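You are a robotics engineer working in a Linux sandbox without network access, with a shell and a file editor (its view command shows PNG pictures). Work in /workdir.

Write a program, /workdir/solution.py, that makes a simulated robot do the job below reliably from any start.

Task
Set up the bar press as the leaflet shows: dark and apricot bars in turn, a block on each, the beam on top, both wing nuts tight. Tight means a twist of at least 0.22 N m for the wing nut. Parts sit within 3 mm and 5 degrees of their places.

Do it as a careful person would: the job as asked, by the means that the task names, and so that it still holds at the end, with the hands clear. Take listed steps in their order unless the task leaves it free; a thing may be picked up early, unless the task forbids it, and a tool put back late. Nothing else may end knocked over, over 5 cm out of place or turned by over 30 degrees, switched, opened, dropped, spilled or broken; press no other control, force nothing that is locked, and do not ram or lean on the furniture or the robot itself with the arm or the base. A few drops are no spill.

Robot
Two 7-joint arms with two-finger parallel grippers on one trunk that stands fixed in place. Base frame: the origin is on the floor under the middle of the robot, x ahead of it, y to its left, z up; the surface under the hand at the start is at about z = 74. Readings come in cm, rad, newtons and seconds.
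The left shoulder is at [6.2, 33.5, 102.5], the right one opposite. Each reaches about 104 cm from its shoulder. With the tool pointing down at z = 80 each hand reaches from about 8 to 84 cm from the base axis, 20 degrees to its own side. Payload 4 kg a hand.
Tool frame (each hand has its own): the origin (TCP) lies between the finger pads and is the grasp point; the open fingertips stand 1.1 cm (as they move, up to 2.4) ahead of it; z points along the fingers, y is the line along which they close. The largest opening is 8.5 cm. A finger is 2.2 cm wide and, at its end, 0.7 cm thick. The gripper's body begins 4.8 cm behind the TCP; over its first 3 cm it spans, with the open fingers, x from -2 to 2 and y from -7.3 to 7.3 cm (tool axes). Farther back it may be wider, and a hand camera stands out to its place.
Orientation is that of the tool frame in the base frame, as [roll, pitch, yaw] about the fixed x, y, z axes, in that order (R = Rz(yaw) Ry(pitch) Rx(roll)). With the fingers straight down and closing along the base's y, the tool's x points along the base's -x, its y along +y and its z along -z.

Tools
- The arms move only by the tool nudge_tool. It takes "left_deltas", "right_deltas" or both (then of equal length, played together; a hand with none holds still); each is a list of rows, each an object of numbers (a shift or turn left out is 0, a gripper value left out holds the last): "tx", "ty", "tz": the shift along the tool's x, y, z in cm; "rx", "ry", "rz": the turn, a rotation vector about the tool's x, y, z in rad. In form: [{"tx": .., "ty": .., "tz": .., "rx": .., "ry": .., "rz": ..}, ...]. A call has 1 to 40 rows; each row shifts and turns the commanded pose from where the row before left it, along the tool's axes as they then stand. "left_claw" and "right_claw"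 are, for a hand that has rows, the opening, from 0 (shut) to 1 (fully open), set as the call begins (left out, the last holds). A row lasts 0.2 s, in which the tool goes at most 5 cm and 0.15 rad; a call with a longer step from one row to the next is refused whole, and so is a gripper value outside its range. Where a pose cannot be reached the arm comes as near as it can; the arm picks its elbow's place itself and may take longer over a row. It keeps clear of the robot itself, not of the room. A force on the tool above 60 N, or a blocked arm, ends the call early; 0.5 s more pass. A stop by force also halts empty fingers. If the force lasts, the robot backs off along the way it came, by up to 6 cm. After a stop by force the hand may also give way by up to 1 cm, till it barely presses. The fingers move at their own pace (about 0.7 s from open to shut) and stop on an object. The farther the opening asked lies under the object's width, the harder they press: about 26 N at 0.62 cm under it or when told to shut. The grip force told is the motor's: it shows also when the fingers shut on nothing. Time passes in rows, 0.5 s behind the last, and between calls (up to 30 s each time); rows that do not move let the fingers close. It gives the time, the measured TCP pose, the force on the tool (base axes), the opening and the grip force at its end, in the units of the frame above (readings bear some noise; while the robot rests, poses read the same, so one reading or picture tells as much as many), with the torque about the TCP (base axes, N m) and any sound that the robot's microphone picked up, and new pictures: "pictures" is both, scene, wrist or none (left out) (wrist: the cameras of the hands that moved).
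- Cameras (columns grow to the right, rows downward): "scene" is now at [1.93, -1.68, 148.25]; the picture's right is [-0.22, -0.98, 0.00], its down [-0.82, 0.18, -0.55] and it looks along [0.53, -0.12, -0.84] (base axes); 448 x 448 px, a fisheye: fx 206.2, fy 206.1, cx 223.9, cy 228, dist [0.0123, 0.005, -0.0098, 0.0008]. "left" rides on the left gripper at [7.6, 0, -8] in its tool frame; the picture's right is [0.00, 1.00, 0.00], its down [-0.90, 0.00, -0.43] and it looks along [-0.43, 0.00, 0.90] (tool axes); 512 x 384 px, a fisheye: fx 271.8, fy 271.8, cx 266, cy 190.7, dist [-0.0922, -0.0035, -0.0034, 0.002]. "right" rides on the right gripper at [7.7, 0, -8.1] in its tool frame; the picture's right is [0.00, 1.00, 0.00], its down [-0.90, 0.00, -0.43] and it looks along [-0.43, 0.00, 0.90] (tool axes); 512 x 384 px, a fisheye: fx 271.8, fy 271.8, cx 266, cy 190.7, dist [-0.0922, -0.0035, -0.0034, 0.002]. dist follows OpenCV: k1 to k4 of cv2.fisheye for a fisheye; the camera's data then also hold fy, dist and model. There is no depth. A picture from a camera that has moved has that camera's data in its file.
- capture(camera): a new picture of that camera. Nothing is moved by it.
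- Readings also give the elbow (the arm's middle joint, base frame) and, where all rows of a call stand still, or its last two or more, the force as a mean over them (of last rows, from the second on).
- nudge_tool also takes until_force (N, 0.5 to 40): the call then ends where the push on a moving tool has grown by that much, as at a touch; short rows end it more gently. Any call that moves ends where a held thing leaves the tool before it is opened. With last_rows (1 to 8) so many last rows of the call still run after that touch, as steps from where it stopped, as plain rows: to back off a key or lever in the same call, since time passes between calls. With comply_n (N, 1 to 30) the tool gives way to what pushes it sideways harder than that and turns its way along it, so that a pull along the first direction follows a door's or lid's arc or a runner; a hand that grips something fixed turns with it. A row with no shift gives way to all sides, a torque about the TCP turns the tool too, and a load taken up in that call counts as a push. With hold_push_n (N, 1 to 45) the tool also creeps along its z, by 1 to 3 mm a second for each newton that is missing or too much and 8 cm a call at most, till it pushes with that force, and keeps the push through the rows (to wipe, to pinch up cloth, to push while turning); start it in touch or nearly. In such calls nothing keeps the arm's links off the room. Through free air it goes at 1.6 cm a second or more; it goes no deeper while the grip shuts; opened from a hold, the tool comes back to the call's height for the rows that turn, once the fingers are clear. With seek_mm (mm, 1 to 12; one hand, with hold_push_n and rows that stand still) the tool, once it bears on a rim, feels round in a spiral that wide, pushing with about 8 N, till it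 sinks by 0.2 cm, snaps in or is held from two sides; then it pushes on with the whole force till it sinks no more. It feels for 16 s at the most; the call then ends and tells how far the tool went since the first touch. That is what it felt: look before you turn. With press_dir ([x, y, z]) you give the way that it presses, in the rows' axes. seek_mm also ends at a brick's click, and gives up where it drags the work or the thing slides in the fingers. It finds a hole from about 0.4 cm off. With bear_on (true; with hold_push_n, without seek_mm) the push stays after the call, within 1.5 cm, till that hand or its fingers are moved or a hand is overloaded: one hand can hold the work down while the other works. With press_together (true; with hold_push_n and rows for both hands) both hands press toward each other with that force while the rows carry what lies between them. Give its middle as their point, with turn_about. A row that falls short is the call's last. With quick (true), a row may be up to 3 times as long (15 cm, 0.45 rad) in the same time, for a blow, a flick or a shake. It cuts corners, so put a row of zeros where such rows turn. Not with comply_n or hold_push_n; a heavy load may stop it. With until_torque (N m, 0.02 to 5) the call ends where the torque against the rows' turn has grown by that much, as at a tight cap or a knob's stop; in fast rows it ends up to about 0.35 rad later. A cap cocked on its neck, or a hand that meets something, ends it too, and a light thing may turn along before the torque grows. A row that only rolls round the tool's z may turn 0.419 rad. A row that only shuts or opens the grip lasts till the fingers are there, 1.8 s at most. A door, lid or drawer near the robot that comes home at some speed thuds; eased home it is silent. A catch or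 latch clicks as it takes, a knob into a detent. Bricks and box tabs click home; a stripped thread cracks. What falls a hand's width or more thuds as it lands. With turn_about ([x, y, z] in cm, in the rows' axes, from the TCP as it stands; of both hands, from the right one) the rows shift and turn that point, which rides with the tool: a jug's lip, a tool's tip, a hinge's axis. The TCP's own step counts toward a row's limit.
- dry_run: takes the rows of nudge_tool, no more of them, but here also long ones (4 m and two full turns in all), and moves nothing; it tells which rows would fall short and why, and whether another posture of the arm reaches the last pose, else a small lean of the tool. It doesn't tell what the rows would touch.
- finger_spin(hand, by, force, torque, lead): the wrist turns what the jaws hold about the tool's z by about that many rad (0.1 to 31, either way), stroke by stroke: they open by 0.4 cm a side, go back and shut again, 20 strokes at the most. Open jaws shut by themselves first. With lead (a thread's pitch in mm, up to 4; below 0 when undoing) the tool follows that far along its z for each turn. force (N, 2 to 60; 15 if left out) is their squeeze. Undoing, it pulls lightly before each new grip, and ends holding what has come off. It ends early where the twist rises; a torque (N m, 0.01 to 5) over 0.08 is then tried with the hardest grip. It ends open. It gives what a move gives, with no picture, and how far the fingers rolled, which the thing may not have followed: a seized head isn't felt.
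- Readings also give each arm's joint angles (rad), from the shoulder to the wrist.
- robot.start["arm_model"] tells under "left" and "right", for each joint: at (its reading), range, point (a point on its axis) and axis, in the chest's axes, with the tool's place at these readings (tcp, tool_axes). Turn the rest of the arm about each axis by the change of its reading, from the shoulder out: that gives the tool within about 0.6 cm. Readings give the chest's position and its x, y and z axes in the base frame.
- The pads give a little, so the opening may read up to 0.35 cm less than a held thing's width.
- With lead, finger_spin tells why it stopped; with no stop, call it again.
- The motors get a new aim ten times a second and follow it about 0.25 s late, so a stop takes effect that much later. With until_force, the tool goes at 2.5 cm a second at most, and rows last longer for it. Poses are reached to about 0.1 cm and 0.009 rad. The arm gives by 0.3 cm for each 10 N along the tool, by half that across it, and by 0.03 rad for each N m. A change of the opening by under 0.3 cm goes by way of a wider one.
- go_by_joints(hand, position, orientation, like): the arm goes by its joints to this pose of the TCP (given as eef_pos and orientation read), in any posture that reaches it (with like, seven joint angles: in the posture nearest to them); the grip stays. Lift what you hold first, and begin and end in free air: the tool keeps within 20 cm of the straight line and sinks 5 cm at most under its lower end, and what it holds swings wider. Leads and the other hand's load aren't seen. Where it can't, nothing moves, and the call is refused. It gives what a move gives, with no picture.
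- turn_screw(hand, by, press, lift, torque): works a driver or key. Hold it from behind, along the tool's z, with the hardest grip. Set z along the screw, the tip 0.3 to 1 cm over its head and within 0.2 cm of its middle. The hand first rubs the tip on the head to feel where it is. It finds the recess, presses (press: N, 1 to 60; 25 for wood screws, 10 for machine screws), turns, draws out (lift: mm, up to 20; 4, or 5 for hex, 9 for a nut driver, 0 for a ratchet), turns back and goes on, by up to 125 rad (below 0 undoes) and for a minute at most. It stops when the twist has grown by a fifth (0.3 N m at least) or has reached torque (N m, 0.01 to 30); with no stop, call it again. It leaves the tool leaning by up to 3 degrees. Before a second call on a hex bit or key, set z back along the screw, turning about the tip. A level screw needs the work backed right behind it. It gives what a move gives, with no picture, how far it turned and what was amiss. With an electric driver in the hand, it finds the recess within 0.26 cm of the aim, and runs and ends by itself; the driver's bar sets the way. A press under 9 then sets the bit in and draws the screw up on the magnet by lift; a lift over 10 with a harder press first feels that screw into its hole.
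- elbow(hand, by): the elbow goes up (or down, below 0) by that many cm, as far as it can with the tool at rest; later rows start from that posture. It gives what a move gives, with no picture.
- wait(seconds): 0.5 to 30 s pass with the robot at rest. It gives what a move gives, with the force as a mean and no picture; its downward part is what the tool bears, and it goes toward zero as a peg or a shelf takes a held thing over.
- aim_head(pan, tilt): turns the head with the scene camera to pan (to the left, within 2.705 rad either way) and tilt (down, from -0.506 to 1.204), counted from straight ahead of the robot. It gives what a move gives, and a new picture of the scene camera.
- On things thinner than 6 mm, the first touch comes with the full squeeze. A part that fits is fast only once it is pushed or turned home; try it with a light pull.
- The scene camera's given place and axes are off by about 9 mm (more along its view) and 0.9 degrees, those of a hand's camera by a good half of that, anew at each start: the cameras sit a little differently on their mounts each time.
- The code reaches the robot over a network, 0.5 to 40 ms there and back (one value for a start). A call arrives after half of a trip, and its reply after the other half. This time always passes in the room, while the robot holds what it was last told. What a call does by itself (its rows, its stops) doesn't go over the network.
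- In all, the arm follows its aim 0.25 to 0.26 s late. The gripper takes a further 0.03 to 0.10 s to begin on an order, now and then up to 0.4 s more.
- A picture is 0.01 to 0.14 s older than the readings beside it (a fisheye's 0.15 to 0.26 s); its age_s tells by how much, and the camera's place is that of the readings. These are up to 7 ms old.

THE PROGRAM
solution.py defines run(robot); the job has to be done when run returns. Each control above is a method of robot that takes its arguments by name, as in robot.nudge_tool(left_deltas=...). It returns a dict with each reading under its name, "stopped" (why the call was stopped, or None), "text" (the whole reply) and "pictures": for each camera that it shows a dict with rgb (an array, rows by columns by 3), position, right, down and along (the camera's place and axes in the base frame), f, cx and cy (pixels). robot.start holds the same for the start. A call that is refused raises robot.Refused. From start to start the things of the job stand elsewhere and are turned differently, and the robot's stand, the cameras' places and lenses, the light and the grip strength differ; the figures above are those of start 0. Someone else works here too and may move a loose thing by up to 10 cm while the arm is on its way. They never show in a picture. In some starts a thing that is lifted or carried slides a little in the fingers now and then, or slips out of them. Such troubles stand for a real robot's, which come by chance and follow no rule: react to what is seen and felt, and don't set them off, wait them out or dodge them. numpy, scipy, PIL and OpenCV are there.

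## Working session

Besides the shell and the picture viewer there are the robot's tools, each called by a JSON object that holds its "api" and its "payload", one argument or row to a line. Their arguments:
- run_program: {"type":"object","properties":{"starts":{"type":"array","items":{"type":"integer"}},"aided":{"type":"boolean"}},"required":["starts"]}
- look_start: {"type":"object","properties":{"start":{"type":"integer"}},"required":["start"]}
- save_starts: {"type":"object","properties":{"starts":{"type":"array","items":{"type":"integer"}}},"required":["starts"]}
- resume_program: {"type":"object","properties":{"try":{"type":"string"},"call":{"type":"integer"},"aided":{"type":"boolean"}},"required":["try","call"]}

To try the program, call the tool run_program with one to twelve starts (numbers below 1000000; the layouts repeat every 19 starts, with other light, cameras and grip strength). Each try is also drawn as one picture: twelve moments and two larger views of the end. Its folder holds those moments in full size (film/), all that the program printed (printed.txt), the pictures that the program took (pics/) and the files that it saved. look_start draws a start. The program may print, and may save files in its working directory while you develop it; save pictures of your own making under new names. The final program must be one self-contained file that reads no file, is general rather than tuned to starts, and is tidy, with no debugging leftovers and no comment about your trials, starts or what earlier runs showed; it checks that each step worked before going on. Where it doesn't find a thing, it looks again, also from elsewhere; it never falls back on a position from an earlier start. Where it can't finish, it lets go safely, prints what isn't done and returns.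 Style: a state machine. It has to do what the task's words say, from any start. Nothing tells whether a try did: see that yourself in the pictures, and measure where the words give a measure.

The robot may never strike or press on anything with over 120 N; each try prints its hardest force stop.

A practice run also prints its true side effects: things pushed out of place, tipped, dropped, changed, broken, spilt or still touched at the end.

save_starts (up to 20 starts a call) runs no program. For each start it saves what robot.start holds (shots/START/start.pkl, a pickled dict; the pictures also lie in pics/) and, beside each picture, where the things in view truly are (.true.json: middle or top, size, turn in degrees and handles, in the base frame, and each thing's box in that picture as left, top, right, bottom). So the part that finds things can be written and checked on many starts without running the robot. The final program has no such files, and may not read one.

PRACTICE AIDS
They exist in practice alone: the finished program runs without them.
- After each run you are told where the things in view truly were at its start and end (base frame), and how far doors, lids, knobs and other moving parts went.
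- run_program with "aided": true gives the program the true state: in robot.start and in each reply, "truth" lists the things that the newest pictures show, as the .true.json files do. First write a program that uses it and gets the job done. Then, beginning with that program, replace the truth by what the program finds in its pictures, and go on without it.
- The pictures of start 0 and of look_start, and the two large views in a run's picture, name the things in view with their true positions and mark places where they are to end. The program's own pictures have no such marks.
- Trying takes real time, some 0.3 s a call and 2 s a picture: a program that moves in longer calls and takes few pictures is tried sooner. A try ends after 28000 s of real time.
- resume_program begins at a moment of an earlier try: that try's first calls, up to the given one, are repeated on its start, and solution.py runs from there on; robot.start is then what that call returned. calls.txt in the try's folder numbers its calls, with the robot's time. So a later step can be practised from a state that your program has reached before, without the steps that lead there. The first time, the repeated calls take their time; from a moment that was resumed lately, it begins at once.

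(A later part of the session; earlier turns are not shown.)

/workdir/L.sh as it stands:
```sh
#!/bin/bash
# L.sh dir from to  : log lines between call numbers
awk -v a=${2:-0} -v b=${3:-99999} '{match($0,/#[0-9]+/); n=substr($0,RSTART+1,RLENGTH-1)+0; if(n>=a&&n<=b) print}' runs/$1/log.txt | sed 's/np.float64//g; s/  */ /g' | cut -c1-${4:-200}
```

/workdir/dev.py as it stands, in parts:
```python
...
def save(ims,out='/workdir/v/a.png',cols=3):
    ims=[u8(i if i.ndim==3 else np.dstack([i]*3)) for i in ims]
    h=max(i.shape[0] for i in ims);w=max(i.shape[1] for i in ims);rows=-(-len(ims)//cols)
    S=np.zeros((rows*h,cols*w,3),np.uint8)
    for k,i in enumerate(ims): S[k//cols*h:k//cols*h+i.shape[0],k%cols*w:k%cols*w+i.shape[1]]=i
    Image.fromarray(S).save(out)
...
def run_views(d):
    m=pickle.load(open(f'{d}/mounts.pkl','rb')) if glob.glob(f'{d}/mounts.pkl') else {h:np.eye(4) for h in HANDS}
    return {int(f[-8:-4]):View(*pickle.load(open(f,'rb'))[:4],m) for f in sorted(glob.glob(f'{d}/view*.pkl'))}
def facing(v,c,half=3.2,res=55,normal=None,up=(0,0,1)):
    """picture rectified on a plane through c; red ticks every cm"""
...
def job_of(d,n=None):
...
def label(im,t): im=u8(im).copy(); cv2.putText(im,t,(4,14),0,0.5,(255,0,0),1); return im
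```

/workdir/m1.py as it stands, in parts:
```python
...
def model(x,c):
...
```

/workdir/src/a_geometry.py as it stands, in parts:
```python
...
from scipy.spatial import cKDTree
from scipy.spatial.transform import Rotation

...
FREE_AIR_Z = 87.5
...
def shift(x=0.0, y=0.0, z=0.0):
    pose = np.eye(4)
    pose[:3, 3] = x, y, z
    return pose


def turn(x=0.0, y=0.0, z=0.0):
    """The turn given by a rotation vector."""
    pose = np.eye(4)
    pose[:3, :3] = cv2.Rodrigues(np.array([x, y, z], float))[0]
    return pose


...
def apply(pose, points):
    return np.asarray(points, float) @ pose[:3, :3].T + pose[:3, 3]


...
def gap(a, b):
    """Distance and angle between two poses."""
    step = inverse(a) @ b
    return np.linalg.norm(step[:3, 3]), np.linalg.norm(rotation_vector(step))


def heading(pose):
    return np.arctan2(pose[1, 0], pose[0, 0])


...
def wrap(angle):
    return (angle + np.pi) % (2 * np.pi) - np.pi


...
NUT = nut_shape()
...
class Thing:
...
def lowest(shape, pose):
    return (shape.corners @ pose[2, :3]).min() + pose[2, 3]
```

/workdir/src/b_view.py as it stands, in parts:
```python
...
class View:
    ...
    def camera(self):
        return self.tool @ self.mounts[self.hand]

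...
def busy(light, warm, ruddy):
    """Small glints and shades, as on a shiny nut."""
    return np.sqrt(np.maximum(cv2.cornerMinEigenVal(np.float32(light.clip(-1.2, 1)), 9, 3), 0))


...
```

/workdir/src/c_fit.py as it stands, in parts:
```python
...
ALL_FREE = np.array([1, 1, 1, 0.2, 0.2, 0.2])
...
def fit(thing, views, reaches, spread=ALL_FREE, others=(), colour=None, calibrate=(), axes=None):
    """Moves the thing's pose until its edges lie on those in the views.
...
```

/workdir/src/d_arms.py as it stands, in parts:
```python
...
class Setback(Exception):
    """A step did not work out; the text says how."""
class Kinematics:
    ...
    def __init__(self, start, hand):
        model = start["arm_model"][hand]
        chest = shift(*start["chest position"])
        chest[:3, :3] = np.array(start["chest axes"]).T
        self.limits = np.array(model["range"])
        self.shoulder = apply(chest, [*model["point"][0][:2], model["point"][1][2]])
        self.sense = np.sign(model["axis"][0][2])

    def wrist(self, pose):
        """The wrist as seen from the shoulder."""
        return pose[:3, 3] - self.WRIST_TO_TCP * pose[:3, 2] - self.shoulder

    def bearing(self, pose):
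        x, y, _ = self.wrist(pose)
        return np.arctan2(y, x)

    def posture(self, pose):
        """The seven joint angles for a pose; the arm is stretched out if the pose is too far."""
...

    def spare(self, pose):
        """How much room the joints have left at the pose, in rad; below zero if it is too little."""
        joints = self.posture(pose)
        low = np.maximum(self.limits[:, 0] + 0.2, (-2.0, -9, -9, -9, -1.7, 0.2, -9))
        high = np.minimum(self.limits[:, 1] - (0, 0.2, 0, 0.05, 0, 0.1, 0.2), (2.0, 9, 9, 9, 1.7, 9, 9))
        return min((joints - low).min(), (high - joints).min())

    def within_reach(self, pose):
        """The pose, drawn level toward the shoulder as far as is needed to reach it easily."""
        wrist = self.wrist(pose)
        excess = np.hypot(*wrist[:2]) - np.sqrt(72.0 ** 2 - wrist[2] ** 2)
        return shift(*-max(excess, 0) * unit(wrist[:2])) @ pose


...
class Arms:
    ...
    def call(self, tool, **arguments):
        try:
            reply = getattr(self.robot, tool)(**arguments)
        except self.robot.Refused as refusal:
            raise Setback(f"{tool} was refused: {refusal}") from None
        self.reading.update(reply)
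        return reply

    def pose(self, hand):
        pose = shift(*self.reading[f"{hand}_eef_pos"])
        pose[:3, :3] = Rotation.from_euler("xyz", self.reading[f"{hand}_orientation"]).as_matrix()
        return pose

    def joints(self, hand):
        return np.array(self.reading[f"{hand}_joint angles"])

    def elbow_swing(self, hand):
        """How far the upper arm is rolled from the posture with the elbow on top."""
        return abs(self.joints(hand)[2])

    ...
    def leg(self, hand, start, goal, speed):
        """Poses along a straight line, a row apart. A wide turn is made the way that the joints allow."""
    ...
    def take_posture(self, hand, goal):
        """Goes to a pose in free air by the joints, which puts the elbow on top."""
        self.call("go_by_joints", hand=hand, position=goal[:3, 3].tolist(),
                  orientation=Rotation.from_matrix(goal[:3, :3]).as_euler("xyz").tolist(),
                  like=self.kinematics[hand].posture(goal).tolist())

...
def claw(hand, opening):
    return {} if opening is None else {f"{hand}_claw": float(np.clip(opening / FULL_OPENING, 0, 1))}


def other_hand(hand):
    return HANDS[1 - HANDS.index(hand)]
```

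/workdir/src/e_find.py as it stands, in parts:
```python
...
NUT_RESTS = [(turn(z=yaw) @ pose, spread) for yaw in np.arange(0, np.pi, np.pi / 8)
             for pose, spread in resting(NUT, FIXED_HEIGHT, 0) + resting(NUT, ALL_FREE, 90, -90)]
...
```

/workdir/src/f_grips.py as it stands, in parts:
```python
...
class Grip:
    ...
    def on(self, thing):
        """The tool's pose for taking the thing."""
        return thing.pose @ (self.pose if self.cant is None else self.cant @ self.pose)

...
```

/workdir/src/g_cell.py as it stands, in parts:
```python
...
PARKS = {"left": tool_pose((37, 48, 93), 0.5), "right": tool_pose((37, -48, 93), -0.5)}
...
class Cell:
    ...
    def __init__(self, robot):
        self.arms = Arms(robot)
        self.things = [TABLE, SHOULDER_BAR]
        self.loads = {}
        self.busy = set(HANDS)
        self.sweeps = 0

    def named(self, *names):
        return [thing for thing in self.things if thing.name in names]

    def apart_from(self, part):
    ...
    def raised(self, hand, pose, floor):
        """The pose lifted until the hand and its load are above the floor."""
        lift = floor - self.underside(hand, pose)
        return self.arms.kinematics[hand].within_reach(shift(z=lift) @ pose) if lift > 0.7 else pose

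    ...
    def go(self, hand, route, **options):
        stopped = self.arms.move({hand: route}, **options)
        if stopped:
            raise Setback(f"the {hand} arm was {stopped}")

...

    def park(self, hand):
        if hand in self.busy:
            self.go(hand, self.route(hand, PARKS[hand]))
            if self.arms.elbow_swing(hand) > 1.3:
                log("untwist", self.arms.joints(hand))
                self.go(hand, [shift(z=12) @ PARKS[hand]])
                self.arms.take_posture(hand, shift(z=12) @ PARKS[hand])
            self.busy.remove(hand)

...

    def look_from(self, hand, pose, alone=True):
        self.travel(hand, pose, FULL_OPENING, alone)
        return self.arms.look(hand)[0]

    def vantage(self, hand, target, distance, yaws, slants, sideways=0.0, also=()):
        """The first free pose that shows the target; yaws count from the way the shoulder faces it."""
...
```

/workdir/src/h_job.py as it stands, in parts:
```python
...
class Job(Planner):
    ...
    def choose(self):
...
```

```bash
cd /workdir; ./L.sh 031_start28 0 39 250 | grep "bar\|block\|nut"; ./L.sh 031_start28 452 965 250 | grep -v "  wall \| wall \[\|> recover\| base [01]\|rack\|\] \(beam\|plate\|nut\|block\) \[\|> take_st\|settled\|entered\|seated\|load"
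```

```text
[74s #39] apricot bar [[63.3, -34.8, 76.8], [73.7, -41.1, 75.0]]
[74s #39] block [[47.9, -27.0, 77.2], [48.2, -44.5, 76.4], [76.2, -8.2, 75.4], [72.7, -25.7, 75.8]]
[74s #39] dark bar [[64.3, -27.4, 76.8], [63.4, 26.9, 76.4]]
[74s #39] nut [[36.3, 0.5, 76.5], [54.6, -25.9, 76.5]]
[853s #459] inspect dark bar left [0.38 0.03] moved by [-1.15 -0.43 0. ]
[853s #459] SETBACK inspect the dark bar is not where it was
[857s #462] > search
[881s #480] locate dark bar 1 [(0, -0.43, 0.45, 0.39, [43.9, 25.5, 75.4]), (12, -0.45, 0.03, 1.73, [60.8, 26.1, 76.1]), (3, -0.45, 0.06, 1.61, [60.8, 25.0, 76.1])]
[881s #480] SETBACK search no dark bar is to be seen
[914s #483] > restock
[937s #503] apricot bar [[73.7, -41.1, 75.0]]
[937s #503] dark bar [[60.5, 27.1, 75.2]]
[955s #512] inspect dark bar left [0.57 0.63] moved by [2.38 2.34 0.14]
[955s #512] SETBACK inspect there is no way to take the dark bar
[989s #515] > restock
[1009s #535] forgotten apricot bar [ 73.65 -41.06 75. ]
[1009s #535] apricot bar [[61.9, 10.0, 77.8]]
[1009s #535] forgotten block [76.23 -8.2 75.41]
[1009s #535] dark bar [[62.9, 29.4, 75.3]]
[1033s #544] inspect dark bar left [0.6 0.75] moved by [ 3.22 -4.6 1.19]
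[1033s #544] SETBACK inspect there is no way to take the dark bar
[1064s #547] > search
[1088s #565] locate dark bar 1 [(0, -1.26, -0.43, 0.56, [66.2, 25.0, 75.0]), (3, -1.69, -1.2, 1.71, [79.5, 15.0, 78.4]), (4, -1.7, -1.18, 1.61, [79.4, 13.9, 78.0])]
[1088s #565] SETBACK search no dark bar is to be seen
[1122s #568] > restock
[1145s #588] apricot bar [[61.9, 10.0, 77.8]]
[1145s #588] dark bar [[61.1, 27.3, 76.5]]
[1163s #594] elbow [ 0.4 1.26 -0.71 0.41 0.23 1.2 0.93]
[1168s #598] inspect dark bar right [0.25 0.63] moved by [-0.16 -2.01 0.07]
[1168s #598] SETBACK inspect there is no way to take the dark bar
[1189s #601] > search
[1215s #620] locate dark bar 1 [(10, -0.33, 0.33, 1.12, [52.6, 24.4, 76.2]), (8, -0.35, 0.33, 1.05, [52.8, 24.3, 76.6]), (6, -0.36, 0.3, 1.13, [52.6, 24.4, 76.1])]
[1215s #620] SETBACK search no dark bar is to be seen
[1248s #623] > restock
[1271s #643] apricot bar [[61.9, 10.0, 77.8]]
[1271s #643] dark bar [[56.9, -43.8, 75.8]]
[1295s #652] inspect dark bar right [0.77 0.85] moved by [ 0.02 0.04 -0.03]
[1295s #652] plan fit right 3.0 0.158 at [ 56.92 -43.8 75.73] tilt 7.954 grip [-0. 0. 3.29] [ 0. 0. -1.]
[1302s #656] hover 0.607 [ 0.03 -0.03 0. ] True
[1306s #658] at grip [-0.01 -0.02 0.12] [-0.6 -0.3 -0.4] 
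[1307s #659] closed [-0.02 -0.03 0.11] [0.3 0.6 1.2] 3.15 38.6
[1334s #675] pressed 0.007
[1348s #683] inspect apricot bar left [0.] moved by [0. 0. 0.]
[1348s #683] SETBACK inspect the apricot bar is not where it was
[1352s #686] > search
[1378s #704] locate apricot bar 1 [(6, 0.9, 0.61, 0.97, [57.0, -0.6, 80.7]), (10, -0.21, 0.39, 1.35, [76.4, 13.0, 80.9]), (11, -0.22, 0.35, 1.46, [76.7, 12.7, 80.5])]
[1378s #704] plan set down left 3.0 1.675 at [56.98 -0.61 80.71] tilt 8.699 grip [-0. 0. 3.89] [ 0. 0. -1.]
[1415s #708] hover 0.483 [ 0.2 -0.08 0. ] True
[1419s #710] at grip [-0.03 0. 0.18] [-0.4 -0.4 -0.4] 
[1420s #711] closed [ 0.04 -0.29 0.15] [ 0.7 4.2 -0.1] 0.33 33.8
[1420s #711] SETBACK pick the apricot bar is not between the fingers
[1423s #714] > search
[1453s #733] locate apricot bar 2 [(13, 1.1, 0.47, 2.1, [56.5, -2.2, 80.8]), (9, 1.09, 0.47, 2.04, [56.6, -2.2, 80.7]), (12, 1.08, 0.47, 2.03, [56.6, -2.2, 80.7])]
[1453s #733] plan fit left 3.0 0.998 at [56.52 -2.18 80.75] tilt 18.106 grip [1.82 0. 3.28] [-0.12 0. -0.99]
[1493s #738] hover 0.55 [0.21 0.03 0. ] False
[1497s #740] at grip [ 0.02 -0.09 -0.05] [-0.5 -0.6 2.1] 
[1498s #741] closed [-0.18 0.48 -0.17] [-1.1 -7.1 -0.1] 0.55 36.2
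[1498s #741] SETBACK pick the apricot bar is not between the fingers
[1502s #744] > restock
[1525s #764] apricot bar [[56.6, -2.2, 80.8]]
[1525s #764] dark bar []
[1539s #771] inspect apricot bar left [0.35 0.71] moved by [-5.02 -6.04 -3.66]
[1539s #771] plan set down left 3.0 2.55 at [51.57 -8.21 77.09] tilt 11.833 grip [-2.5 0. 3.85] [ 0.17 0. -0.98]
[1566s #775] hover 0.371 [-0.08 -0.28 0. ] True
[1570s #777] at grip [-0.01 -0.15 -0.04] [-0.2 -0.5 1. ] 
[1571s #778] closed [ 0.19 0.07 -0.49] [-5.5 -0.7 8.2] 0.0 29.3
[1571s #778] SETBACK pick the apricot bar is not between the fingers
[1574s #780] > search
[1603s #799] locate apricot bar 2 [(10, 1.19, 0.58, 2.02, [57.1, 2.1, 80.6]), (9, 1.18, 0.58, 2.0, [57.1, 2.1, 80.5]), (8, 1.08, 0.48, 2.02, [57.3, -1.3, 80.8])]
[1603s #799] plan set down left 3.0 1.649 at [57.11 2.09 80.59] tilt 7.525 grip [ 0. -0. 3.89] [-0. 0. -1.]
[1642s #804] hover 0.632 [-0.11 0.03 0. ] True
[1646s #806] at grip [ 0.09 -0.16 0.07] [ 0. -0.5 -0.9] 
[1647s #807] closed [ 0.03 0.34 -0.24] [ 0.2 -5.4 1. ] 0.33 34.0
[1647s #807] SETBACK pick the apricot bar is not between the fingers
[1651s #810] > search
[1674s #828] locate apricot bar 2 [(6, 1.02, 0.58, 1.47, [57.0, 6.7, 80.8]), (7, 1.01, 0.58, 1.45, [57.0, 6.7, 80.8]), (8, 0.99, 0.49, 1.66, [57.1, 0.1, 80.4])]
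[1674s #828] SETBACK search there is no way to take the apricot bar
[1707s #831] > search
[1734s #849] locate apricot bar 1 [(0, 1.44, 0.81, 2.07, [75.4, -8.1, 75.8]), (11, 1.04, 0.75, 0.98, [57.1, -0.7, 80.3]), (1, 1.03, 0.57, 1.53, [57.2, -0.2, 80.9])]
[1734s #849] plan set down left 7.6 3.263 at [75.38 -8.11 75.85] tilt 68.433 grip [-0. -0.67 2.17] [ 0. 0.5 -0.87]
[1774s #853] hover 0.6 [0.02 0.09 0. ] True
[1782s #859] at grip [ 0.04 0. -0.05] [-0.4 0.3 0. ] 
[1784s #860] closed [ 0.12 0.06 -0.1 ] [-0.6 0.1 1.8] 7.86 38.1
[1784s #860] SETBACK pick the apricot bar is not between the fingers
[1788s #863] > restock
[1811s #883] apricot bar [[75.4, -8.1, 75.8]]
[1811s #883] dark bar []
[1827s #892] inspect apricot bar right [0.41] moved by [ 0.05 -0.2 0. ]
[1827s #892] SETBACK inspect the apricot bar is not where it was
[1831s #895] > search
[1855s #913] locate apricot bar 0 [(10, -0.91, -0.43, 1.76, [81.5, -5.9, 79.8]), (11, -0.92, -0.43, 1.7, [81.4, -5.9, 79.8]), (5, -1.02, -0.52, 1.68, [81.4, -5.9, 79.7])]
[1855s #913] SETBACK search no apricot bar is to be seen
[1888s #916] > restock
[1912s #936] apricot bar [[73.6, -41.2, 75.0]]
[1912s #936] dark bar []
[1929s #945] inspect apricot bar right [0.8 0.82] moved by [0.08 0.09 0. ]
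[1929s #945] plan fit right 3.0 0.0 at [ 73.69 -41.11 75. ] tilt 0.0 grip [-0. 0. 3.29] [ 0. 0. -1.]
[1936s #949] hover 0.786 [0.04 0. 0. ] True
[1940s #951] at grip [-0.06 0.02 0.08] [-0.2 -0.1 0.4] 
[1941s #952] closed [-0.04 0.06 -0. ] [ 0.3 -0.5 0.2] 3.01 38.9
[1953s #958] SETBACK insert the base is not where it was
[1956s #960] > resight
```

```bash
cd /workdir; ./L.sh 031_start29 470 600 200 | grep -v "  wall \| wall \[\|> recover\| base [01]\|rack\|settled\|entered\|seated\|load"; sed -n 474,490p runs/031_start29/calls.txt | tr '\n' ';'; ./L.sh 031_start27 140 300 200 | grep -v "  wall \| wall \[\|> recover\|rack"
```

```text
[831s #478] pressed -0.039
[839s #483] SETBACK inspect the left arm did not get where it should
[846s #486] > search
[851s #487] SETBACK search the left arm was stopped in row 19 (left hand): the arm was blocked (upper arm on something outside); the commanded pose is now the measured one
[853s #490] > search
[856s #491] SETBACK search the left arm was stopped in row 4 (left hand): the arm was blocked (upper arm on something outside); the commanded pose is now the measured one
[859s #494] > restock
[862s #495] SETBACK restock the left arm was stopped in row 4 (left hand): the arm was blocked (upper arm on something outside); the commanded pose is now the measured one
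[866s #498] > search
[868s #499] SETBACK search the left arm was stopped in row 4 (left hand): the arm was blocked (upper arm on something outside); the commanded pose is now the measured one
[871s #502] > search
[873s #503] SETBACK search the left arm was stopped in row 2 (left hand): the arm was blocked (upper arm on something outside); the commanded pose is now the measured one
[876s #506] > search
[880s #507] SETBACK search the left arm was stopped in row 2 (left hand): the arm was blocked (upper arm on something outside); the commanded pose is now the measured one
[883s #510] > restock
[884s #511] SETBACK restock the left arm was stopped in row 1 (left hand): the arm was blocked (upper arm on something outside); the commanded pose is now the measured one
[888s #514] > search
[888s #515] untwist [-1.37 0.89 -1.67 1.98 0.93 1.4 -1.08]
[890s #516] SETBACK search the left arm was stopped in row 3 (left hand): the arm was blocked (upper arm on something outside); the commanded pose is now the measured one
[894s #519] > search
[894s #520] untwist [-1.38 0.86 -1.62 1.98 0.89 1.35 -1.04]
[923s #533] elbow [ 0.66 0.44 -0.71 1.95 0.89 0.41 -0.81]
[937s #543] locate block 1 [(0, 1.7, 0.83, 2.88, [29.6, -26.9, 77.2]), (10, 1.7, 0.83, 2.88, [29.6, -26.9, 77.2]), (11, 1.7, 0.83, 2.87, [29.6, -26.9, 77.2])]
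[937s #543] plan fit left 1.6 0.014 at [ 29.56 -26.86 77.17] tilt 0.73 grip [ 0. -0. 4.36] [-0. 0. -1.]
[968s #545] elbow [ 0.96 1.05 -0.75 0.8 0.64 1.49 1.77]
[974s #549] hover 0.749 [0.05 0.05 0. ] True
[977s #551] at grip [ 0.02 -0.07 0.05] [ 0.4 -0.6 -0.7] 
[978s #552] closed [ 0.02 -0.08 0.02] [-0.4 0. 1. ] 1.58 36.4
[1008s #569] pressed -0.027
[1019s #577] inspect block right [0.85 0.88] moved by [ 0. -0. 0.]
[1019s #577] plan fit right 1.6 0.258 at [ 41.67 -31.1 77.2 ] tilt 0.0 grip [ 0. -0. 4.36] [-0. 0. -1.]
[1026s #581] hover 0.082 [-0.23 0.08 0. ] True
[1026s #581] SETBACK pick the block is not where it was
[1029s #584] > search
474 825.7 s nudge_tool;475 826.6 s nudge_tool;476 828.4 s nudge_tool;477 829.3 s nudge_tool;478 831.4 s nudge_tool;479 833.1 s nudge_tool;480 836.2 s nudge_tool;481 837.2 s wait;482 837.2 s capture;483 839.0 s nudge_tool;484 840.0 s wait;485 840.7 s nudge_tool;486 845.6 s nudge_tool;487 850.7 s nudge_tool;488 851.7 s wait;489 852.5 s nudge_tool;490 853.4 s nudge_tool;[246s #142] settled (0, 0.18) [-2.79 2.01 16.12] [-2. 44. 1.] [-0.09 -3.1 0.31] False 1.0
[247s #143] entered [-3.04 2.02 14.64] [-8. 53. -1.] [-0.3 -2.4 -0.3] True 1.0
[249s #146] load 0.407 [ 0. -0.18 -0. ] [ 0. -0.03 -2.41]
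[249s #146] base 0.614 [ 0. 0.24 -0. ] -2.708
[258s #154] settled (0, -0.18) [-3.21 -2.65 17.05] [ 5. 49. 3.] [-0.72 5.5 0.59] False 1.0
[259s #155] entered [-3.01 -2.4 15.24] [ 0. 49. 2.] [-0.41 2.9 -0.31] True 1.0
[260s #156] SETBACK insert the wall does not go in
[263s #158] > resight
[284s #168] resight [(0.8910714285714286), (0.8868940754039497)] [array([ 0.15, -0.01, 0. ]), array([ 0.14, -0.01, 0. ])]
[284s #168] > examine
[296s #170] SETBACK examine the left arm was stopped in row 26 (left hand): the held thing left the tool; the commanded pose is now the measured one
[297s #171] lost at [41.94 -2.08 94.06]
[299s #172] > search
[330s #191] locate wall 1 [(1, 1.55, 0.77, 2.6, [53.2, -1.5, 78.7]), (4, 1.54, 0.76, 2.6, [53.2, -1.5, 78.7]), (6, 1.53, 0.76, 2.55, [53.1, -1.5, 78.7])]
[330s #191] slots [19.2, -2.8]
[330s #191] plan fit left 1.0 0.347 at [53.16 -1.54 78.67] tilt 16.959 grip [0.21 0. 5.01] [-0.12 0. -0.99]
[370s #196] hover 0.739 [-0.01 -0.03 0. ] True
[374s #198] at grip [ 0.03 0.05 -0.05] [-0.6 1.3 -0.1] 
[375s #199] closed [ 0.03 0.06 -0.09] [ 0.7 -0.6 0.1] 0.98 21.6
[388s #205] load 0.582 [0.02 0.42 0.01] [0. 0.05 0.48]
[388s #205] base 0.69 [-0.04 -0.21 0. ] -1.194
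[394s #211] settled (0, 0) [-3.57 -1.42 16.57] [ 2. 49. 2.] [-0.2 -0. -0.7] False 0.98
[396s #212] entered [-3.27 -0.23 8.87] [ 2. 49. 2.] [-0.1 -0.5 -1.6] False 0.98
[398s #213] slid [ 0.52 -0.3 9.17] [ 2. 51. 2.] [-0.6 0.29 -1.4 ] True 0.98
[400s #214] level [-0.03 -0.23 5.09] [2. 3. 0.] [ 0.2 -0.6 0.1] False 0.98
[401s #215] seated [-0.17 -0.64 0.1 ] [-0. 0. -0.] [-0.1 0.6 0.5] True 0.98
[408s #220] pressed -0.051
[422s #228] inspect plate right [0.88 0.92] moved by [-3.38 0.04 0. ]
[422s #228] plan fit right 0.3 0.002 at [29.41 28.47 77.6 ] tilt 0.0 grip [ 0. -0. 4.21] [-0. 0. -1.]
[429s #232] hover 0.843 [-0.02 0.02 0. ] False
[432s #234] at grip [ 0.01 -0.09 0.11] [-0.6 0.7 -0.9] 
[434s #235] closed [ 0.01 -0.09 0.09] [ 0.3 -0.6 -0.9] 0.26 17.2
[444s #241] load 0.807 [-0.02 0.01 -0. ] [ 0. -0.01 -1.04]
[444s #241] base 0.918 [ 0.16 -0.65 0. ] -0.888
[449s #246] settled (0, 0) [ 0.34 -0.69 37.3 ] [-2. -1. 2.] [-0. 0.1 -0.1] False 0.26
[451s #247] entered [ 0.43 0.47 29.3 ] [ 0. -2. 2.] [ 0.1 0.5 -0.8] False 0.26
[455s #248] seated [0.33 0.23 0.5 ] [-7. -1. 2.] [-0.11 0.9 0.7 ] True 0.26
[461s #252] pressed -0.038
[471s #259] inspect plate right [0.88 0.91] moved by [-0.01 0.05 0. ]
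[471s #259] plan fit right 0.3 0.002 at [36.17 28.52 77.6 ] tilt 0.0 grip [ 0. -0. 4.21] [-0. 0. -1.]
[478s #263] hover 0.933 [-0.03 -0.04 0. ] False
[481s #265] at grip [-0.04 -0.03 0.05] [ 0.4 -0.8 0.1] 
[482s #266] closed [-0.04 -0.02 0.01] [-0.6 0.7 -0.6] 0.29 17.3
[492s #272] load 0.862 [-0.02 0. -0. ] [-0. -0.01 -1.28]
[492s #272] base 0.95 [ 0.02 0.06 -0. ] 1.271
[498s #277] settled (0, 0) [ 0.21 -0.43 37.4 ] [ 0. -1. -2.] [-0.7 -0.2 -0.1] False 0.29
[500s #278] entered [-0.29 -0.64 29.8 ] [ 0. -1. -2.] [ 0.3 0.7 -0.7] False 0.29
[504s #279] seated [-0.3 -0.5 0.8] [ 0. -1. -2.] [ 0.1 -0.2 0.9] True 0.29
[510s #283] pressed -0.016
[516s #285] SETBACK inspect the right arm was stopped in row 16 (left hand): the arm was blocked (arm near the other arm); the commanded pose is now the measured one
[519s #288] > search
```

View /workdir/runs/031_start29/film.png

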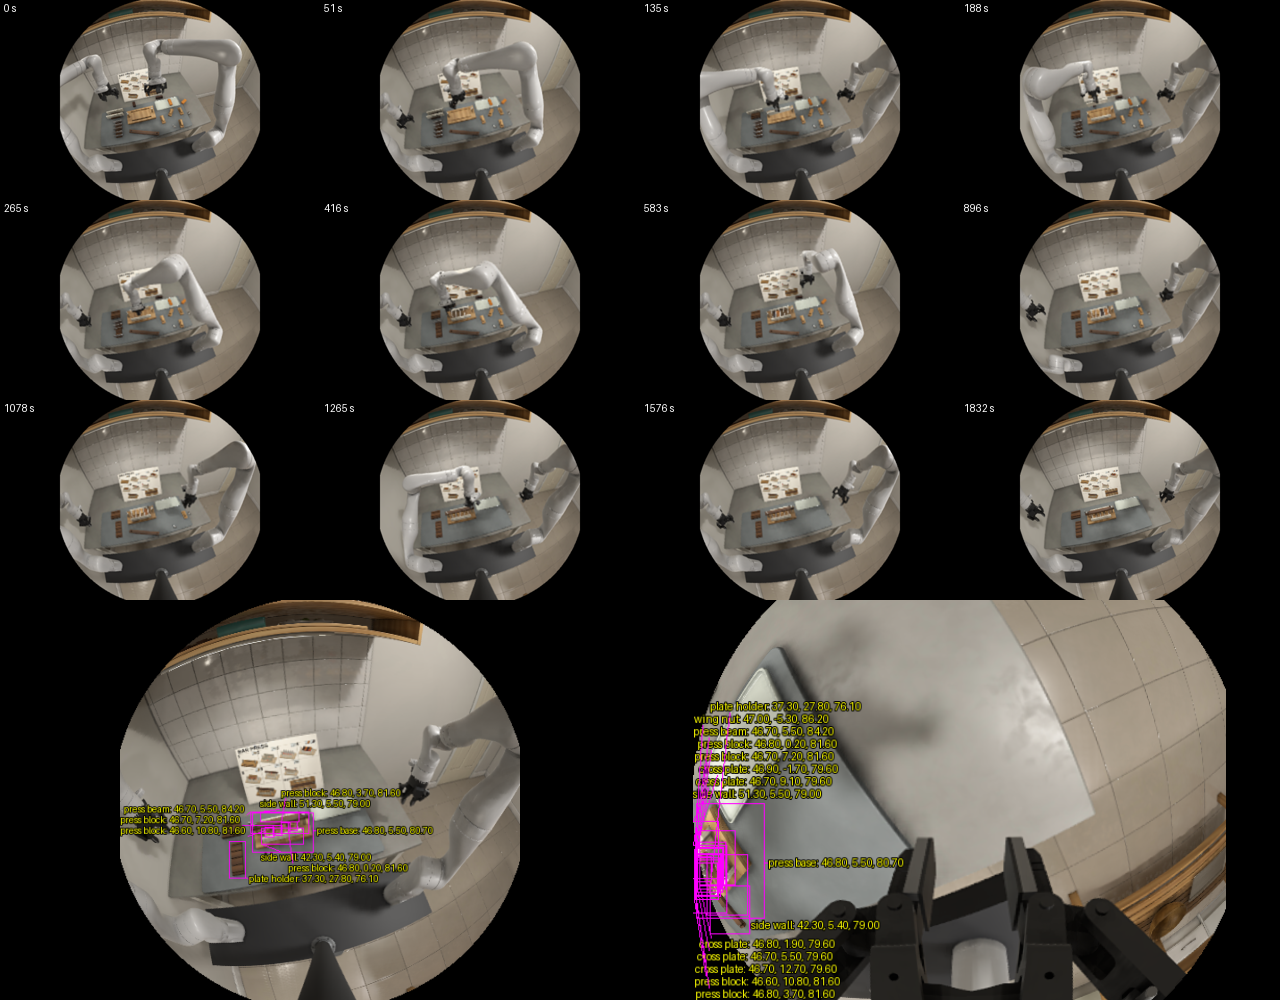

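```bash
cd /workdir; ls runs/031_start27/state02[89]* runs/031_start29/state04[78]*; cat > t17.py <<'E'
exec(open('/workdir/dev.py').read())
from scipy.spatial.distance import cdist
def skel(K,pose):
    q=K.posture(pose); e=K.shoulder+K.UPPER_ARM*(turn(z=K.bearing(pose))@turn(y=q[1]))[:3,2]; w=K.shoulder+K.wrist(pose)
    return np.concatenate([np.linspace(a,b,12) for a,b in ((K.shoulder,e),(e,w),(w,pose[:3,3]))])
NECK=np.linspace((0,0,100),(0,0,150),20)
def d(job,hand,p):
    K=job.arms.kinematics; o=other_hand(hand); s=skel(K[hand],p)
    return round(cdist(s,skel(K[o],PARKS[o])).min(),1),round(cdist(s,NECK).min(),1),round(K[hand].bearing(p),2)
def log(*a): pass
for dd,n in (('runs/031_start27',284),('runs/031_start29',479)):
    job=job_of(dd,n); job.place=None; job.choose(); part=job.part; hand,tool=job.transfer.hand,job.transfer.grip.on(part); yaw=wrap(heading(tool)-job.arms.kinematics[hand].bearing(tool))
    print(dd,part.middle,hand,d(job,hand,tool),job.arms.joints(hand))
    for side in (-8,8,0):
        p=job.vantage(hand,part.middle,17+1.3*part.shape.high[0],(yaw,yaw/2,0),(0.26,0.55,0.8,0,-0.3),side)
        if p is not None:
            print(side,p[:3,3],d(job,hand,p),job.arms.kinematics[hand].posture(p))
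            if side==-8: print([d(job,hand,q)[0] for q in job.arms.leg(hand,job.arms.pose(hand),p,4.5)])
for dd in sorted(glob.glob('runs/031_start*')):
    job=job_of(dd); V=run_views(dd); D=np.array([d(job,v.hand,v.tool) for k,v in V.items() if k>20 and k+1 not in V and k-1 not in V])
    print(dd,np.sort(D[:,0])[:6],np.sort(D[:,1])[:6])
E
OMP_NUM_THREADS=1 python t17.py
```

```text
runs/031_start27/state0284.pkl
runs/031_start27/state0288.pkl
runs/031_start29/state0479.pkl
runs/031_start29/state0486.pkl
runs/031_start27 [25.96 28.46 77.6 ] right (np.float64(18.7), np.float64(15.9), np.float64(1.26)) [ 0.69  0.77 -0.32  1.34  0.25  1.07  2.08]
-8 [17.96 28.09 96.31] (np.float64(10.0), np.float64(12.3), np.float64(1.38)) [1.38 0.83 0.   0.86 0.   1.46 0.19]
[np.float64(38.3), np.float64(37.0), np.float64(35.1), np.float64(33.1), np.float64(31.2), np.float64(29.1), np.float64(26.7), np.float64(24.3), np.float64(21.9), np.float64(19.5), np.float64(17.2), np.float64(14.8), np.float64(12.4), np.float64(10.8), np.float64(10.0)]
8 [33.96 26.71 91.48] (np.float64(19.8), np.float64(19.5), np.float64(1.13)) [1.13 0.97 0.   0.72 0.   1.45 0.43]
0 [25.96 26.75 91.48] (np.float64(17.6), np.float64(16.2), np.float64(1.25)) [1.25 0.88 0.   0.92 0.   1.35 0.32]
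runs/031_start29 [ 29.57 -26.86  77.2 ] left (np.float64(22.4), np.float64(17.7), np.float64(-1.2)) [ 0.82  0.58  0.41  1.64 -0.27  0.97 -0.35]
-8 [ 28.6  -18.7   90.52] (np.float64(24.6), np.float64(18.7), np.float64(-1.16)) [ 1.16  0.72  0.    1.27 -0.    1.16 -1.05]
[np.float64(54.3), np.float64(52.2), np.float64(48.9), np.float64(45.5), np.float64(42.0), np.float64(38.5), np.float64(35.0), np.float64(31.5), np.float64(28.0), np.float64(25.7), np.float64(24.6)]
8 [ 23.5  -34.24  89.59] (np.float64(6.0), np.float64(10.8), np.float64(-1.43)) [ 1.43  1.03  0.    0.7   0.26  1.36 -1.36]
0 [ 27.72 -26.66  90.52] (np.float64(19.3), np.float64(17.0), np.float64(-1.22)) [ 1.22  0.9   0.    0.9  -0.    1.34 -1.11]
runs/031_start19 [15.5 17.  19.3 22.3 23.6 24.9] [14.1 16.  17.9 18.7 20.7 20.8]
runs/031_start22 [16.2 19.3 19.5 19.8 19.8 19.9] [14.8 17.  17.2 18.5 18.5 19.7]
runs/031_start27 [16.6 17.7 18.2 18.5 18.8 19. ] [10.4 12.9 15.5 15.7 16.1 16.2]
runs/031_start28 [24.6 25.1 26.8 27.7 28.  28.6] [20.1 21.3 22.5 22.9 23.  23.3]
runs/031_start29 [15.4 18.3 20.1 20.2 20.3 20.4] [14.8 16.5 17.6 17.6 17.8 17.8]
runs/031_start31 [11.5 18.4 19.7 20.7 20.7 21.9] [13.3 15.  15.7 17.1 17.1 18.8]
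runs/031_start32 [24.3 25.1 25.6 27.3 28.5 30.5] [20.  21.4 22.1 23.1 23.5 23.6]
runs/031_start44 [19.5 22.6 23.1 23.2 24.6 30.7] [16.8 17.7 19.6 19.8 21.4 22.2]
```

```bash
cd /workdir; python - <<'E'
def sub(f,a,b):
    s=open(f).read(); assert s.count(a)==1,(f,a,s.count(a)); open(f,'w').write(s.replace(a,b))
f='src/d_arms.py'
sub(f,'''        self.sense = np.sign(model["axis"][0][2])
''','''        self.sense = np.sign(model["axis"][0][2])
        self.other_arm = None
''')
s=open(f).read(); i=s.index('    def spare(self'); j=s.index('    def within_reach')
s=s[:i]+'''    def skeleton(self, pose, joints):
        """Points along the middle of the arm and the hand."""
        bearing, lean = self.sense * joints[0], joints[1]
        elbow = self.UPPER_ARM * np.array([np.sin(lean) * np.cos(bearing), np.sin(lean) * np.sin(bearing), np.cos(lean)])
        knots = self.shoulder + np.array([np.zeros(3), elbow, self.wrist(pose), pose[:3, 3] - self.shoulder])
        return np.linspace(knots[:-1], knots[1:], 8).reshape(-1, 3)

    def spare(self, pose):
        """How much room the arm has left at the pose, in rad; below zero if it is too little."""
        joints = self.posture(pose)
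        low = np.maximum(self.limits[:, 0] + 0.2, (-1.33, -9, -9, -9, -1.7, 0.2, -9))
        high = np.minimum(self.limits[:, 1] - (0, 0.2, 0, 0.05, 0, 0.1, 0.2), (1.33, 9, 9, 9, 1.7, 9, 9))
        spare = min((joints - low).min(), (high - joints).min())
        return min(spare, (cdist(self.skeleton(pose, joints), self.other_arm).min() - 16) / 20) if spare > 0 else spare

'''+s[j:]
open(f,'w').write(s)
sub('src/a_geometry.py','from scipy.spatial.transform','from scipy.spatial.distance import cdist\nfrom scipy.spatial.transform')
f='src/g_cell.py'
sub(f,'''        self.sweeps = 0

''','''        self.sweeps = 0
        for hand, arm in self.arms.kinematics.items():
            self.arms.kinematics[other_hand(hand)].other_arm = arm.skeleton(PARKS[hand], arm.posture(PARKS[hand]))

''')
s=open(f).read(); i=s.index('    def park(self'); j=s.index('    def look_from')
s=s[:i]+'''    def lift_elbow(self, hand):
        if self.arms.elbow_swing(hand) > 0.6:
            log("elbow", self.arms.joints(hand))
            self.arms.call("elbow", hand=hand, by=20)

    def park(self, hand):
        """An arm whose elbow stays swung to the side goes by its joints, high over everything."""
        if hand not in self.busy:
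            return
        self.lift_elbow(hand)
        if self.arms.elbow_swing(hand) > 1:
            log("untwist", self.arms.joints(hand))
            self.go(hand, [self.raised(hand, self.arms.pose(hand), FREE_AIR_Z + 17)])
            self.arms.take_posture(hand, shift(z=15) @ PARKS[hand])
        self.go(hand, self.route(hand, PARKS[hand]))
        self.lift_elbow(hand)
        log("parked", self.arms.joints(hand))
        self.busy.remove(hand)

    def travel(self, hand, goal, opening=None, alone=True):
        """Takes the hand to a pose, swiftly through free air and gently down among the things."""
        if alone:
            self.park(other_hand(hand))
        self.busy.add(hand)
        if self.arms.elbow_swing(hand) > 1:
            self.park(hand)
            self.busy.add(hand)
        route = self.route(hand, goal)
        self.go(hand, route, **claw(hand, opening))
        self.lift_elbow(hand)
        if route[-1] is not goal:
            self.go(hand, [goal], speed=2, until_force=10)
        if gap(self.arms.pose(hand), goal)[0] > 1.5:
            raise Setback(f"the {hand} arm did not get where it should")

'''+s[j:]
open(f,'w').write(s)
E
./L.sh 031_start31 690 852 230 | grep -v "> recover\|rack\|\] \(beam\|plate\|wall\|block\|apricot bar\|dark bar\) \[\|> take_st"; ./L.sh 031_start29 738 900 230 | grep -v "> recover\|rack\|\] \(beam\|plate\|wall\|block\|apricot bar\|dark bar\) \[\|> take_st\|stroke"
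```

```text
[1220s #690] untwist [ 0.53 0.93 1.83 2.04 -0.89 1.48 1.06]
[1239s #700] inspect nut right [0.34 0.5 ] moved by [0.14 0.24 0.87]
[1239s #700] plan set down right 4.24 2.372 at [ 58.27 -43.87 75.04] tilt 67.418 grip [0. 0.95 2.95] [-0. -0.57 -0.82]
[1253s #704] hover 0.206 [-0.17 0.08 0. ] True
[1253s #704] SETBACK pick the nut is not where it was
[1256s #707] > search
[1278s #725] locate nut 1 [(11, 1.21, 0.67, 1.81, [57.8, -44.5, 74.9]), (1, 1.21, 0.67, 1.81, [57.8, -44.5, 74.9]), (0, 1.21, 0.67, 1.8, [57.8, -44.5, 74.9])]
[1278s #725] plan set down right 4.1 4.975 at [ 57.76 -44.47 74.93] tilt 92.579 grip [0.64 1.66 2.03] [-0.34 -0.89 -0.31]
[1306s #729] hover 0.565 [0.08 0.08 0. ] True
[1314s #735] at grip [-0.12 -0.06 0.02] [ 0. 0.1 -0.5] 
[1316s #736] closed [-0.16 -0.15 -0.37] [ 0.6 -0.4 4.1] 2.76 20.0
[1316s #736] SETBACK pick the nut is not between the fingers
[1319s #739] > search
[1347s #757] locate nut 1 [(12, 1.26, 0.69, 1.9, [57.5, -44.1, 74.9]), (0, 1.25, 0.68, 1.91, [57.5, -44.1, 74.9]), (11, 1.25, 0.68, 1.91, [57.5, -44.1, 74.9])]
[1347s #757] plan set down right 4.1 3.821 at [ 57.47 -44.14 74.91] tilt 92.281 grip [0.63 1.64 1.89] [-0.35 -0.9 -0.24]
[1381s #761] hover 0.597 [0.08 0.13 0. ] False
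[1390s #767] at grip [ 0.05 -0.02 -0. ] [-0.1 -0.2 0.1] 
[1391s #768] closed [-0.04 -0.15 -0.41] [0.1 1.1 4.6] 2.81 19.6
[1391s #768] SETBACK pick the nut is not between the fingers
[1395s #771] > restock
[1418s #791] nut [[57.5, -44.1, 74.9]]
[1432s #800] inspect nut right [0.54 0.48] moved by [-0.34 0.35 0. ]
[1432s #800] plan set down right 4.1 3.91 at [ 57.13 -43.79 74.91] tilt 92.281 grip [0.66 1.69 1.9 ] [-0.35 -0.9 -0.24]
[1446s #804] hover 0.613 [0.13 0.11 0. ] False
[1453s #809] at grip [-0.09 -0.02 -0.06] [-0.7 0.4 0.2] 
[1454s #810] closed [-0.16 -0.16 -0.4 ] [-0.2 0.9 6.2] 2.85 19.5
[1454s #810] SETBACK pick the nut is not between the fingers
[1458s #813] > search
[1486s #831] locate nut 1 [(12, 1.14, 0.65, 1.64, [56.9, -43.4, 74.9]), (11, 1.13, 0.65, 1.62, [56.9, -43.4, 74.9]), (1, 1.12, 0.64, 1.62, [57.0, -43.4, 74.9])]
[1486s #831] SETBACK search there is no way to take the nut
[1519s #834] > search
[1547s #852] locate nut 1 [(5, 1.2, 0.7, 1.67, [57.0, -43.4, 74.9]), (12, 1.2, 0.69, 1.69, [57.0, -43.4, 74.9]), (8, 1.2, 0.7, 1.68, [57.0, -43.4, 74.9])]
[1547s #852] SETBACK search there is no way to take the nut
[1337s #738] untwist [ 0.56 0.72 1.64 2.03 -0.76 1.28 0.87]
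[1355s #748] inspect nut right [0.54] moved by [-0.05 0.01 0. ]
[1355s #748] plan set down right 4.1 3.874 at [ 37.98 -39.04 74.93] tilt 94.263 grip [-0.64 1.66 2.03] [ 0.34 -0.89 -0.31]
[1367s #752] hover 0.592 [-0.01 -0.04 0. ] True
[1374s #757] at grip [-0.04 -0.04 -0.03] [ 0.3 -0.3 -0.1] 
[1375s #758] closed [-0.09 -0.05 -0.16] [-0.4 -0.4 3.9] 1.69 37.4
[1375s #758] SETBACK pick the nut is not between the fingers
[1378s #761] > search
[1404s #779] locate nut 0 [(11, 1.04, 0.59, 1.51, [36.8, -38.5, 74.9]), (3, 1.04, 0.59, 1.49, [36.8, -38.5, 74.9]), (4, 1.04, 0.59, 1.5, [36.8, -38.5, 74.9])]
[1404s #779] plan set down right 4.1 4.434 at [ 36.82 -38.53 74.93] tilt 91.821 grip [ 0.66 -1.69 1.9 ] [-0.35 0.9 -0.24]
[1433s #783] hover 0.6 [0.02 0.05 0. ] True
[1439s #787] at grip [-0.02 -0.01 -0.02] [-0.8 0.2 -0.8] 
[1440s #788] closed [-0.04 -0.11 -0.35] [-2.1 -0.9 10.5] 1.05 36.4
[1440s #788] SETBACK pick the nut is not between the fingers
[1444s #791] > search
[1470s #809] locate nut 1 [(7, 1.17, 0.64, 1.77, [36.8, -39.0, 74.9]), (3, 1.17, 0.64, 1.79, [36.7, -39.0, 74.9]), (4, 1.17, 0.65, 1.75, [36.8, -39.0, 74.9])]
[1470s #809] plan set down right 4.1 3.999 at [ 36.75 -39.03 74.89] tilt 92.838 grip [0.66 1.69 1.9 ] [-0.35 -0.9 -0.24]
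[1502s #813] hover 0.558 [0.03 0.03 0. ] False
[1512s #821] at grip [0. 0.02 0.08] [ 0.4 0.3 -0.8] 
[1513s #822] closed [0. 0.01 0. ] [ 0.5 -0.5 2.1] 0.4 33.0
[1513s #822] SETBACK pick the nut is not between the fingers
[1517s #825] > restock
[1540s #845] nut [[36.8, -39.0, 74.9]]
[1554s #854] inspect nut right [0.16] moved by [ 0.4 -0. 0. ]
[1554s #854] SETBACK inspect the nut is not where it was
[1558s #857] > search
[1581s #875] locate nut 1 [(2, 1.03, 0.67, 1.22, [36.4, -38.0, 75.4]), (3, 1.03, 0.66, 1.23, [36.4, -38.0, 75.4]), (9, 1.03, 0.66, 1.23, [36.4, -38.0, 75.4])]
[1581s #875] plan set down right 1.75 1.235 at [ 36.36 -37.98 75.38] tilt 47.438 grip [-0.56 0. 2.79] [ 0.26 -0. -0.97]
[1618s #879] hover 0.686 [-0.03 0.24 0. ] True
[1626s #885] at grip [-0.07 -0.01 -0.02] [-0.4 0.4 -1. ] 
[1627s #886] closed [-0.01 -0. -0.1 ] [-1.1 -0.9 -0.7] 1.82 36.5
[1629s #887] > set_down
[1640s #890] set down [ 0.05 -0.14 -0.13] [30.57 -0.69 75.4 ] 1.0
```

```bash
cd /workdir; cat > t18.py <<'E'
exec(open('/workdir/dev.py').read())
ims=[]
for d,a,b,c in (('runs/031_start31',707,725,(57.8,-44.5,74.9)),('runs/031_start29',761,779,(36.8,-38.5,74.9))):
    job=job_of(d,a); V=run_views(d); views=[V[k] for k in V if a<k<=b]; c=np.array(c)
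    T=[t for t in job.things if t is not job.part]
    G=[Thing('nut',NUT,shift(*c[:2],74)@r) for r,_ in NUT_RESTS]; m=[fit(g,views,(7,5,3,2,2),ALL_FREE) for g in G]; g=G[np.argmax(m)]
    print(max(m),g.pose,lowest(NUT,g.pose),apply(g.pose,[(2.12,0,1.85),(-2.12,0,1.85),(0,0,0),(0,0,1.05)]))
    for v in views: ims.append(label(facing(v,g.middle,half=3,res=44),str(((v.camera[:3,3]-g.middle)@g.pose[:3,:3]).round())))
save(ims,cols=6)
E
OMP_NUM_THREADS=1 python t18.py
```

```text
0.6670224119530416 [[  0.91  -0.32  -0.26  58.03]
 [ -0.26   0.04  -0.97 -43.43]
 [  0.32   0.95  -0.05  74.98]
 [  0.     0.     0.     1.  ]] 74.05534881826866 [[ 59.49 -45.77  75.57]
 [ 55.62 -44.67  74.21]
 [ 58.03 -43.43  74.98]
 [ 57.76 -44.45  74.93]]
0.6050420168067226 [[ -0.91  -0.26  -0.33  37.2 ]
 [  0.3    0.14  -0.94 -37.51]
 [  0.29  -0.96  -0.05  74.95]
 [  0.     0.     0.     1.  ]] 74.02425595019349 [[ 34.66 -38.62  75.47]
 [ 38.52 -39.9   74.24]
 [ 37.2  -37.51  74.95]
 [ 36.85 -38.5   74.89]]
```

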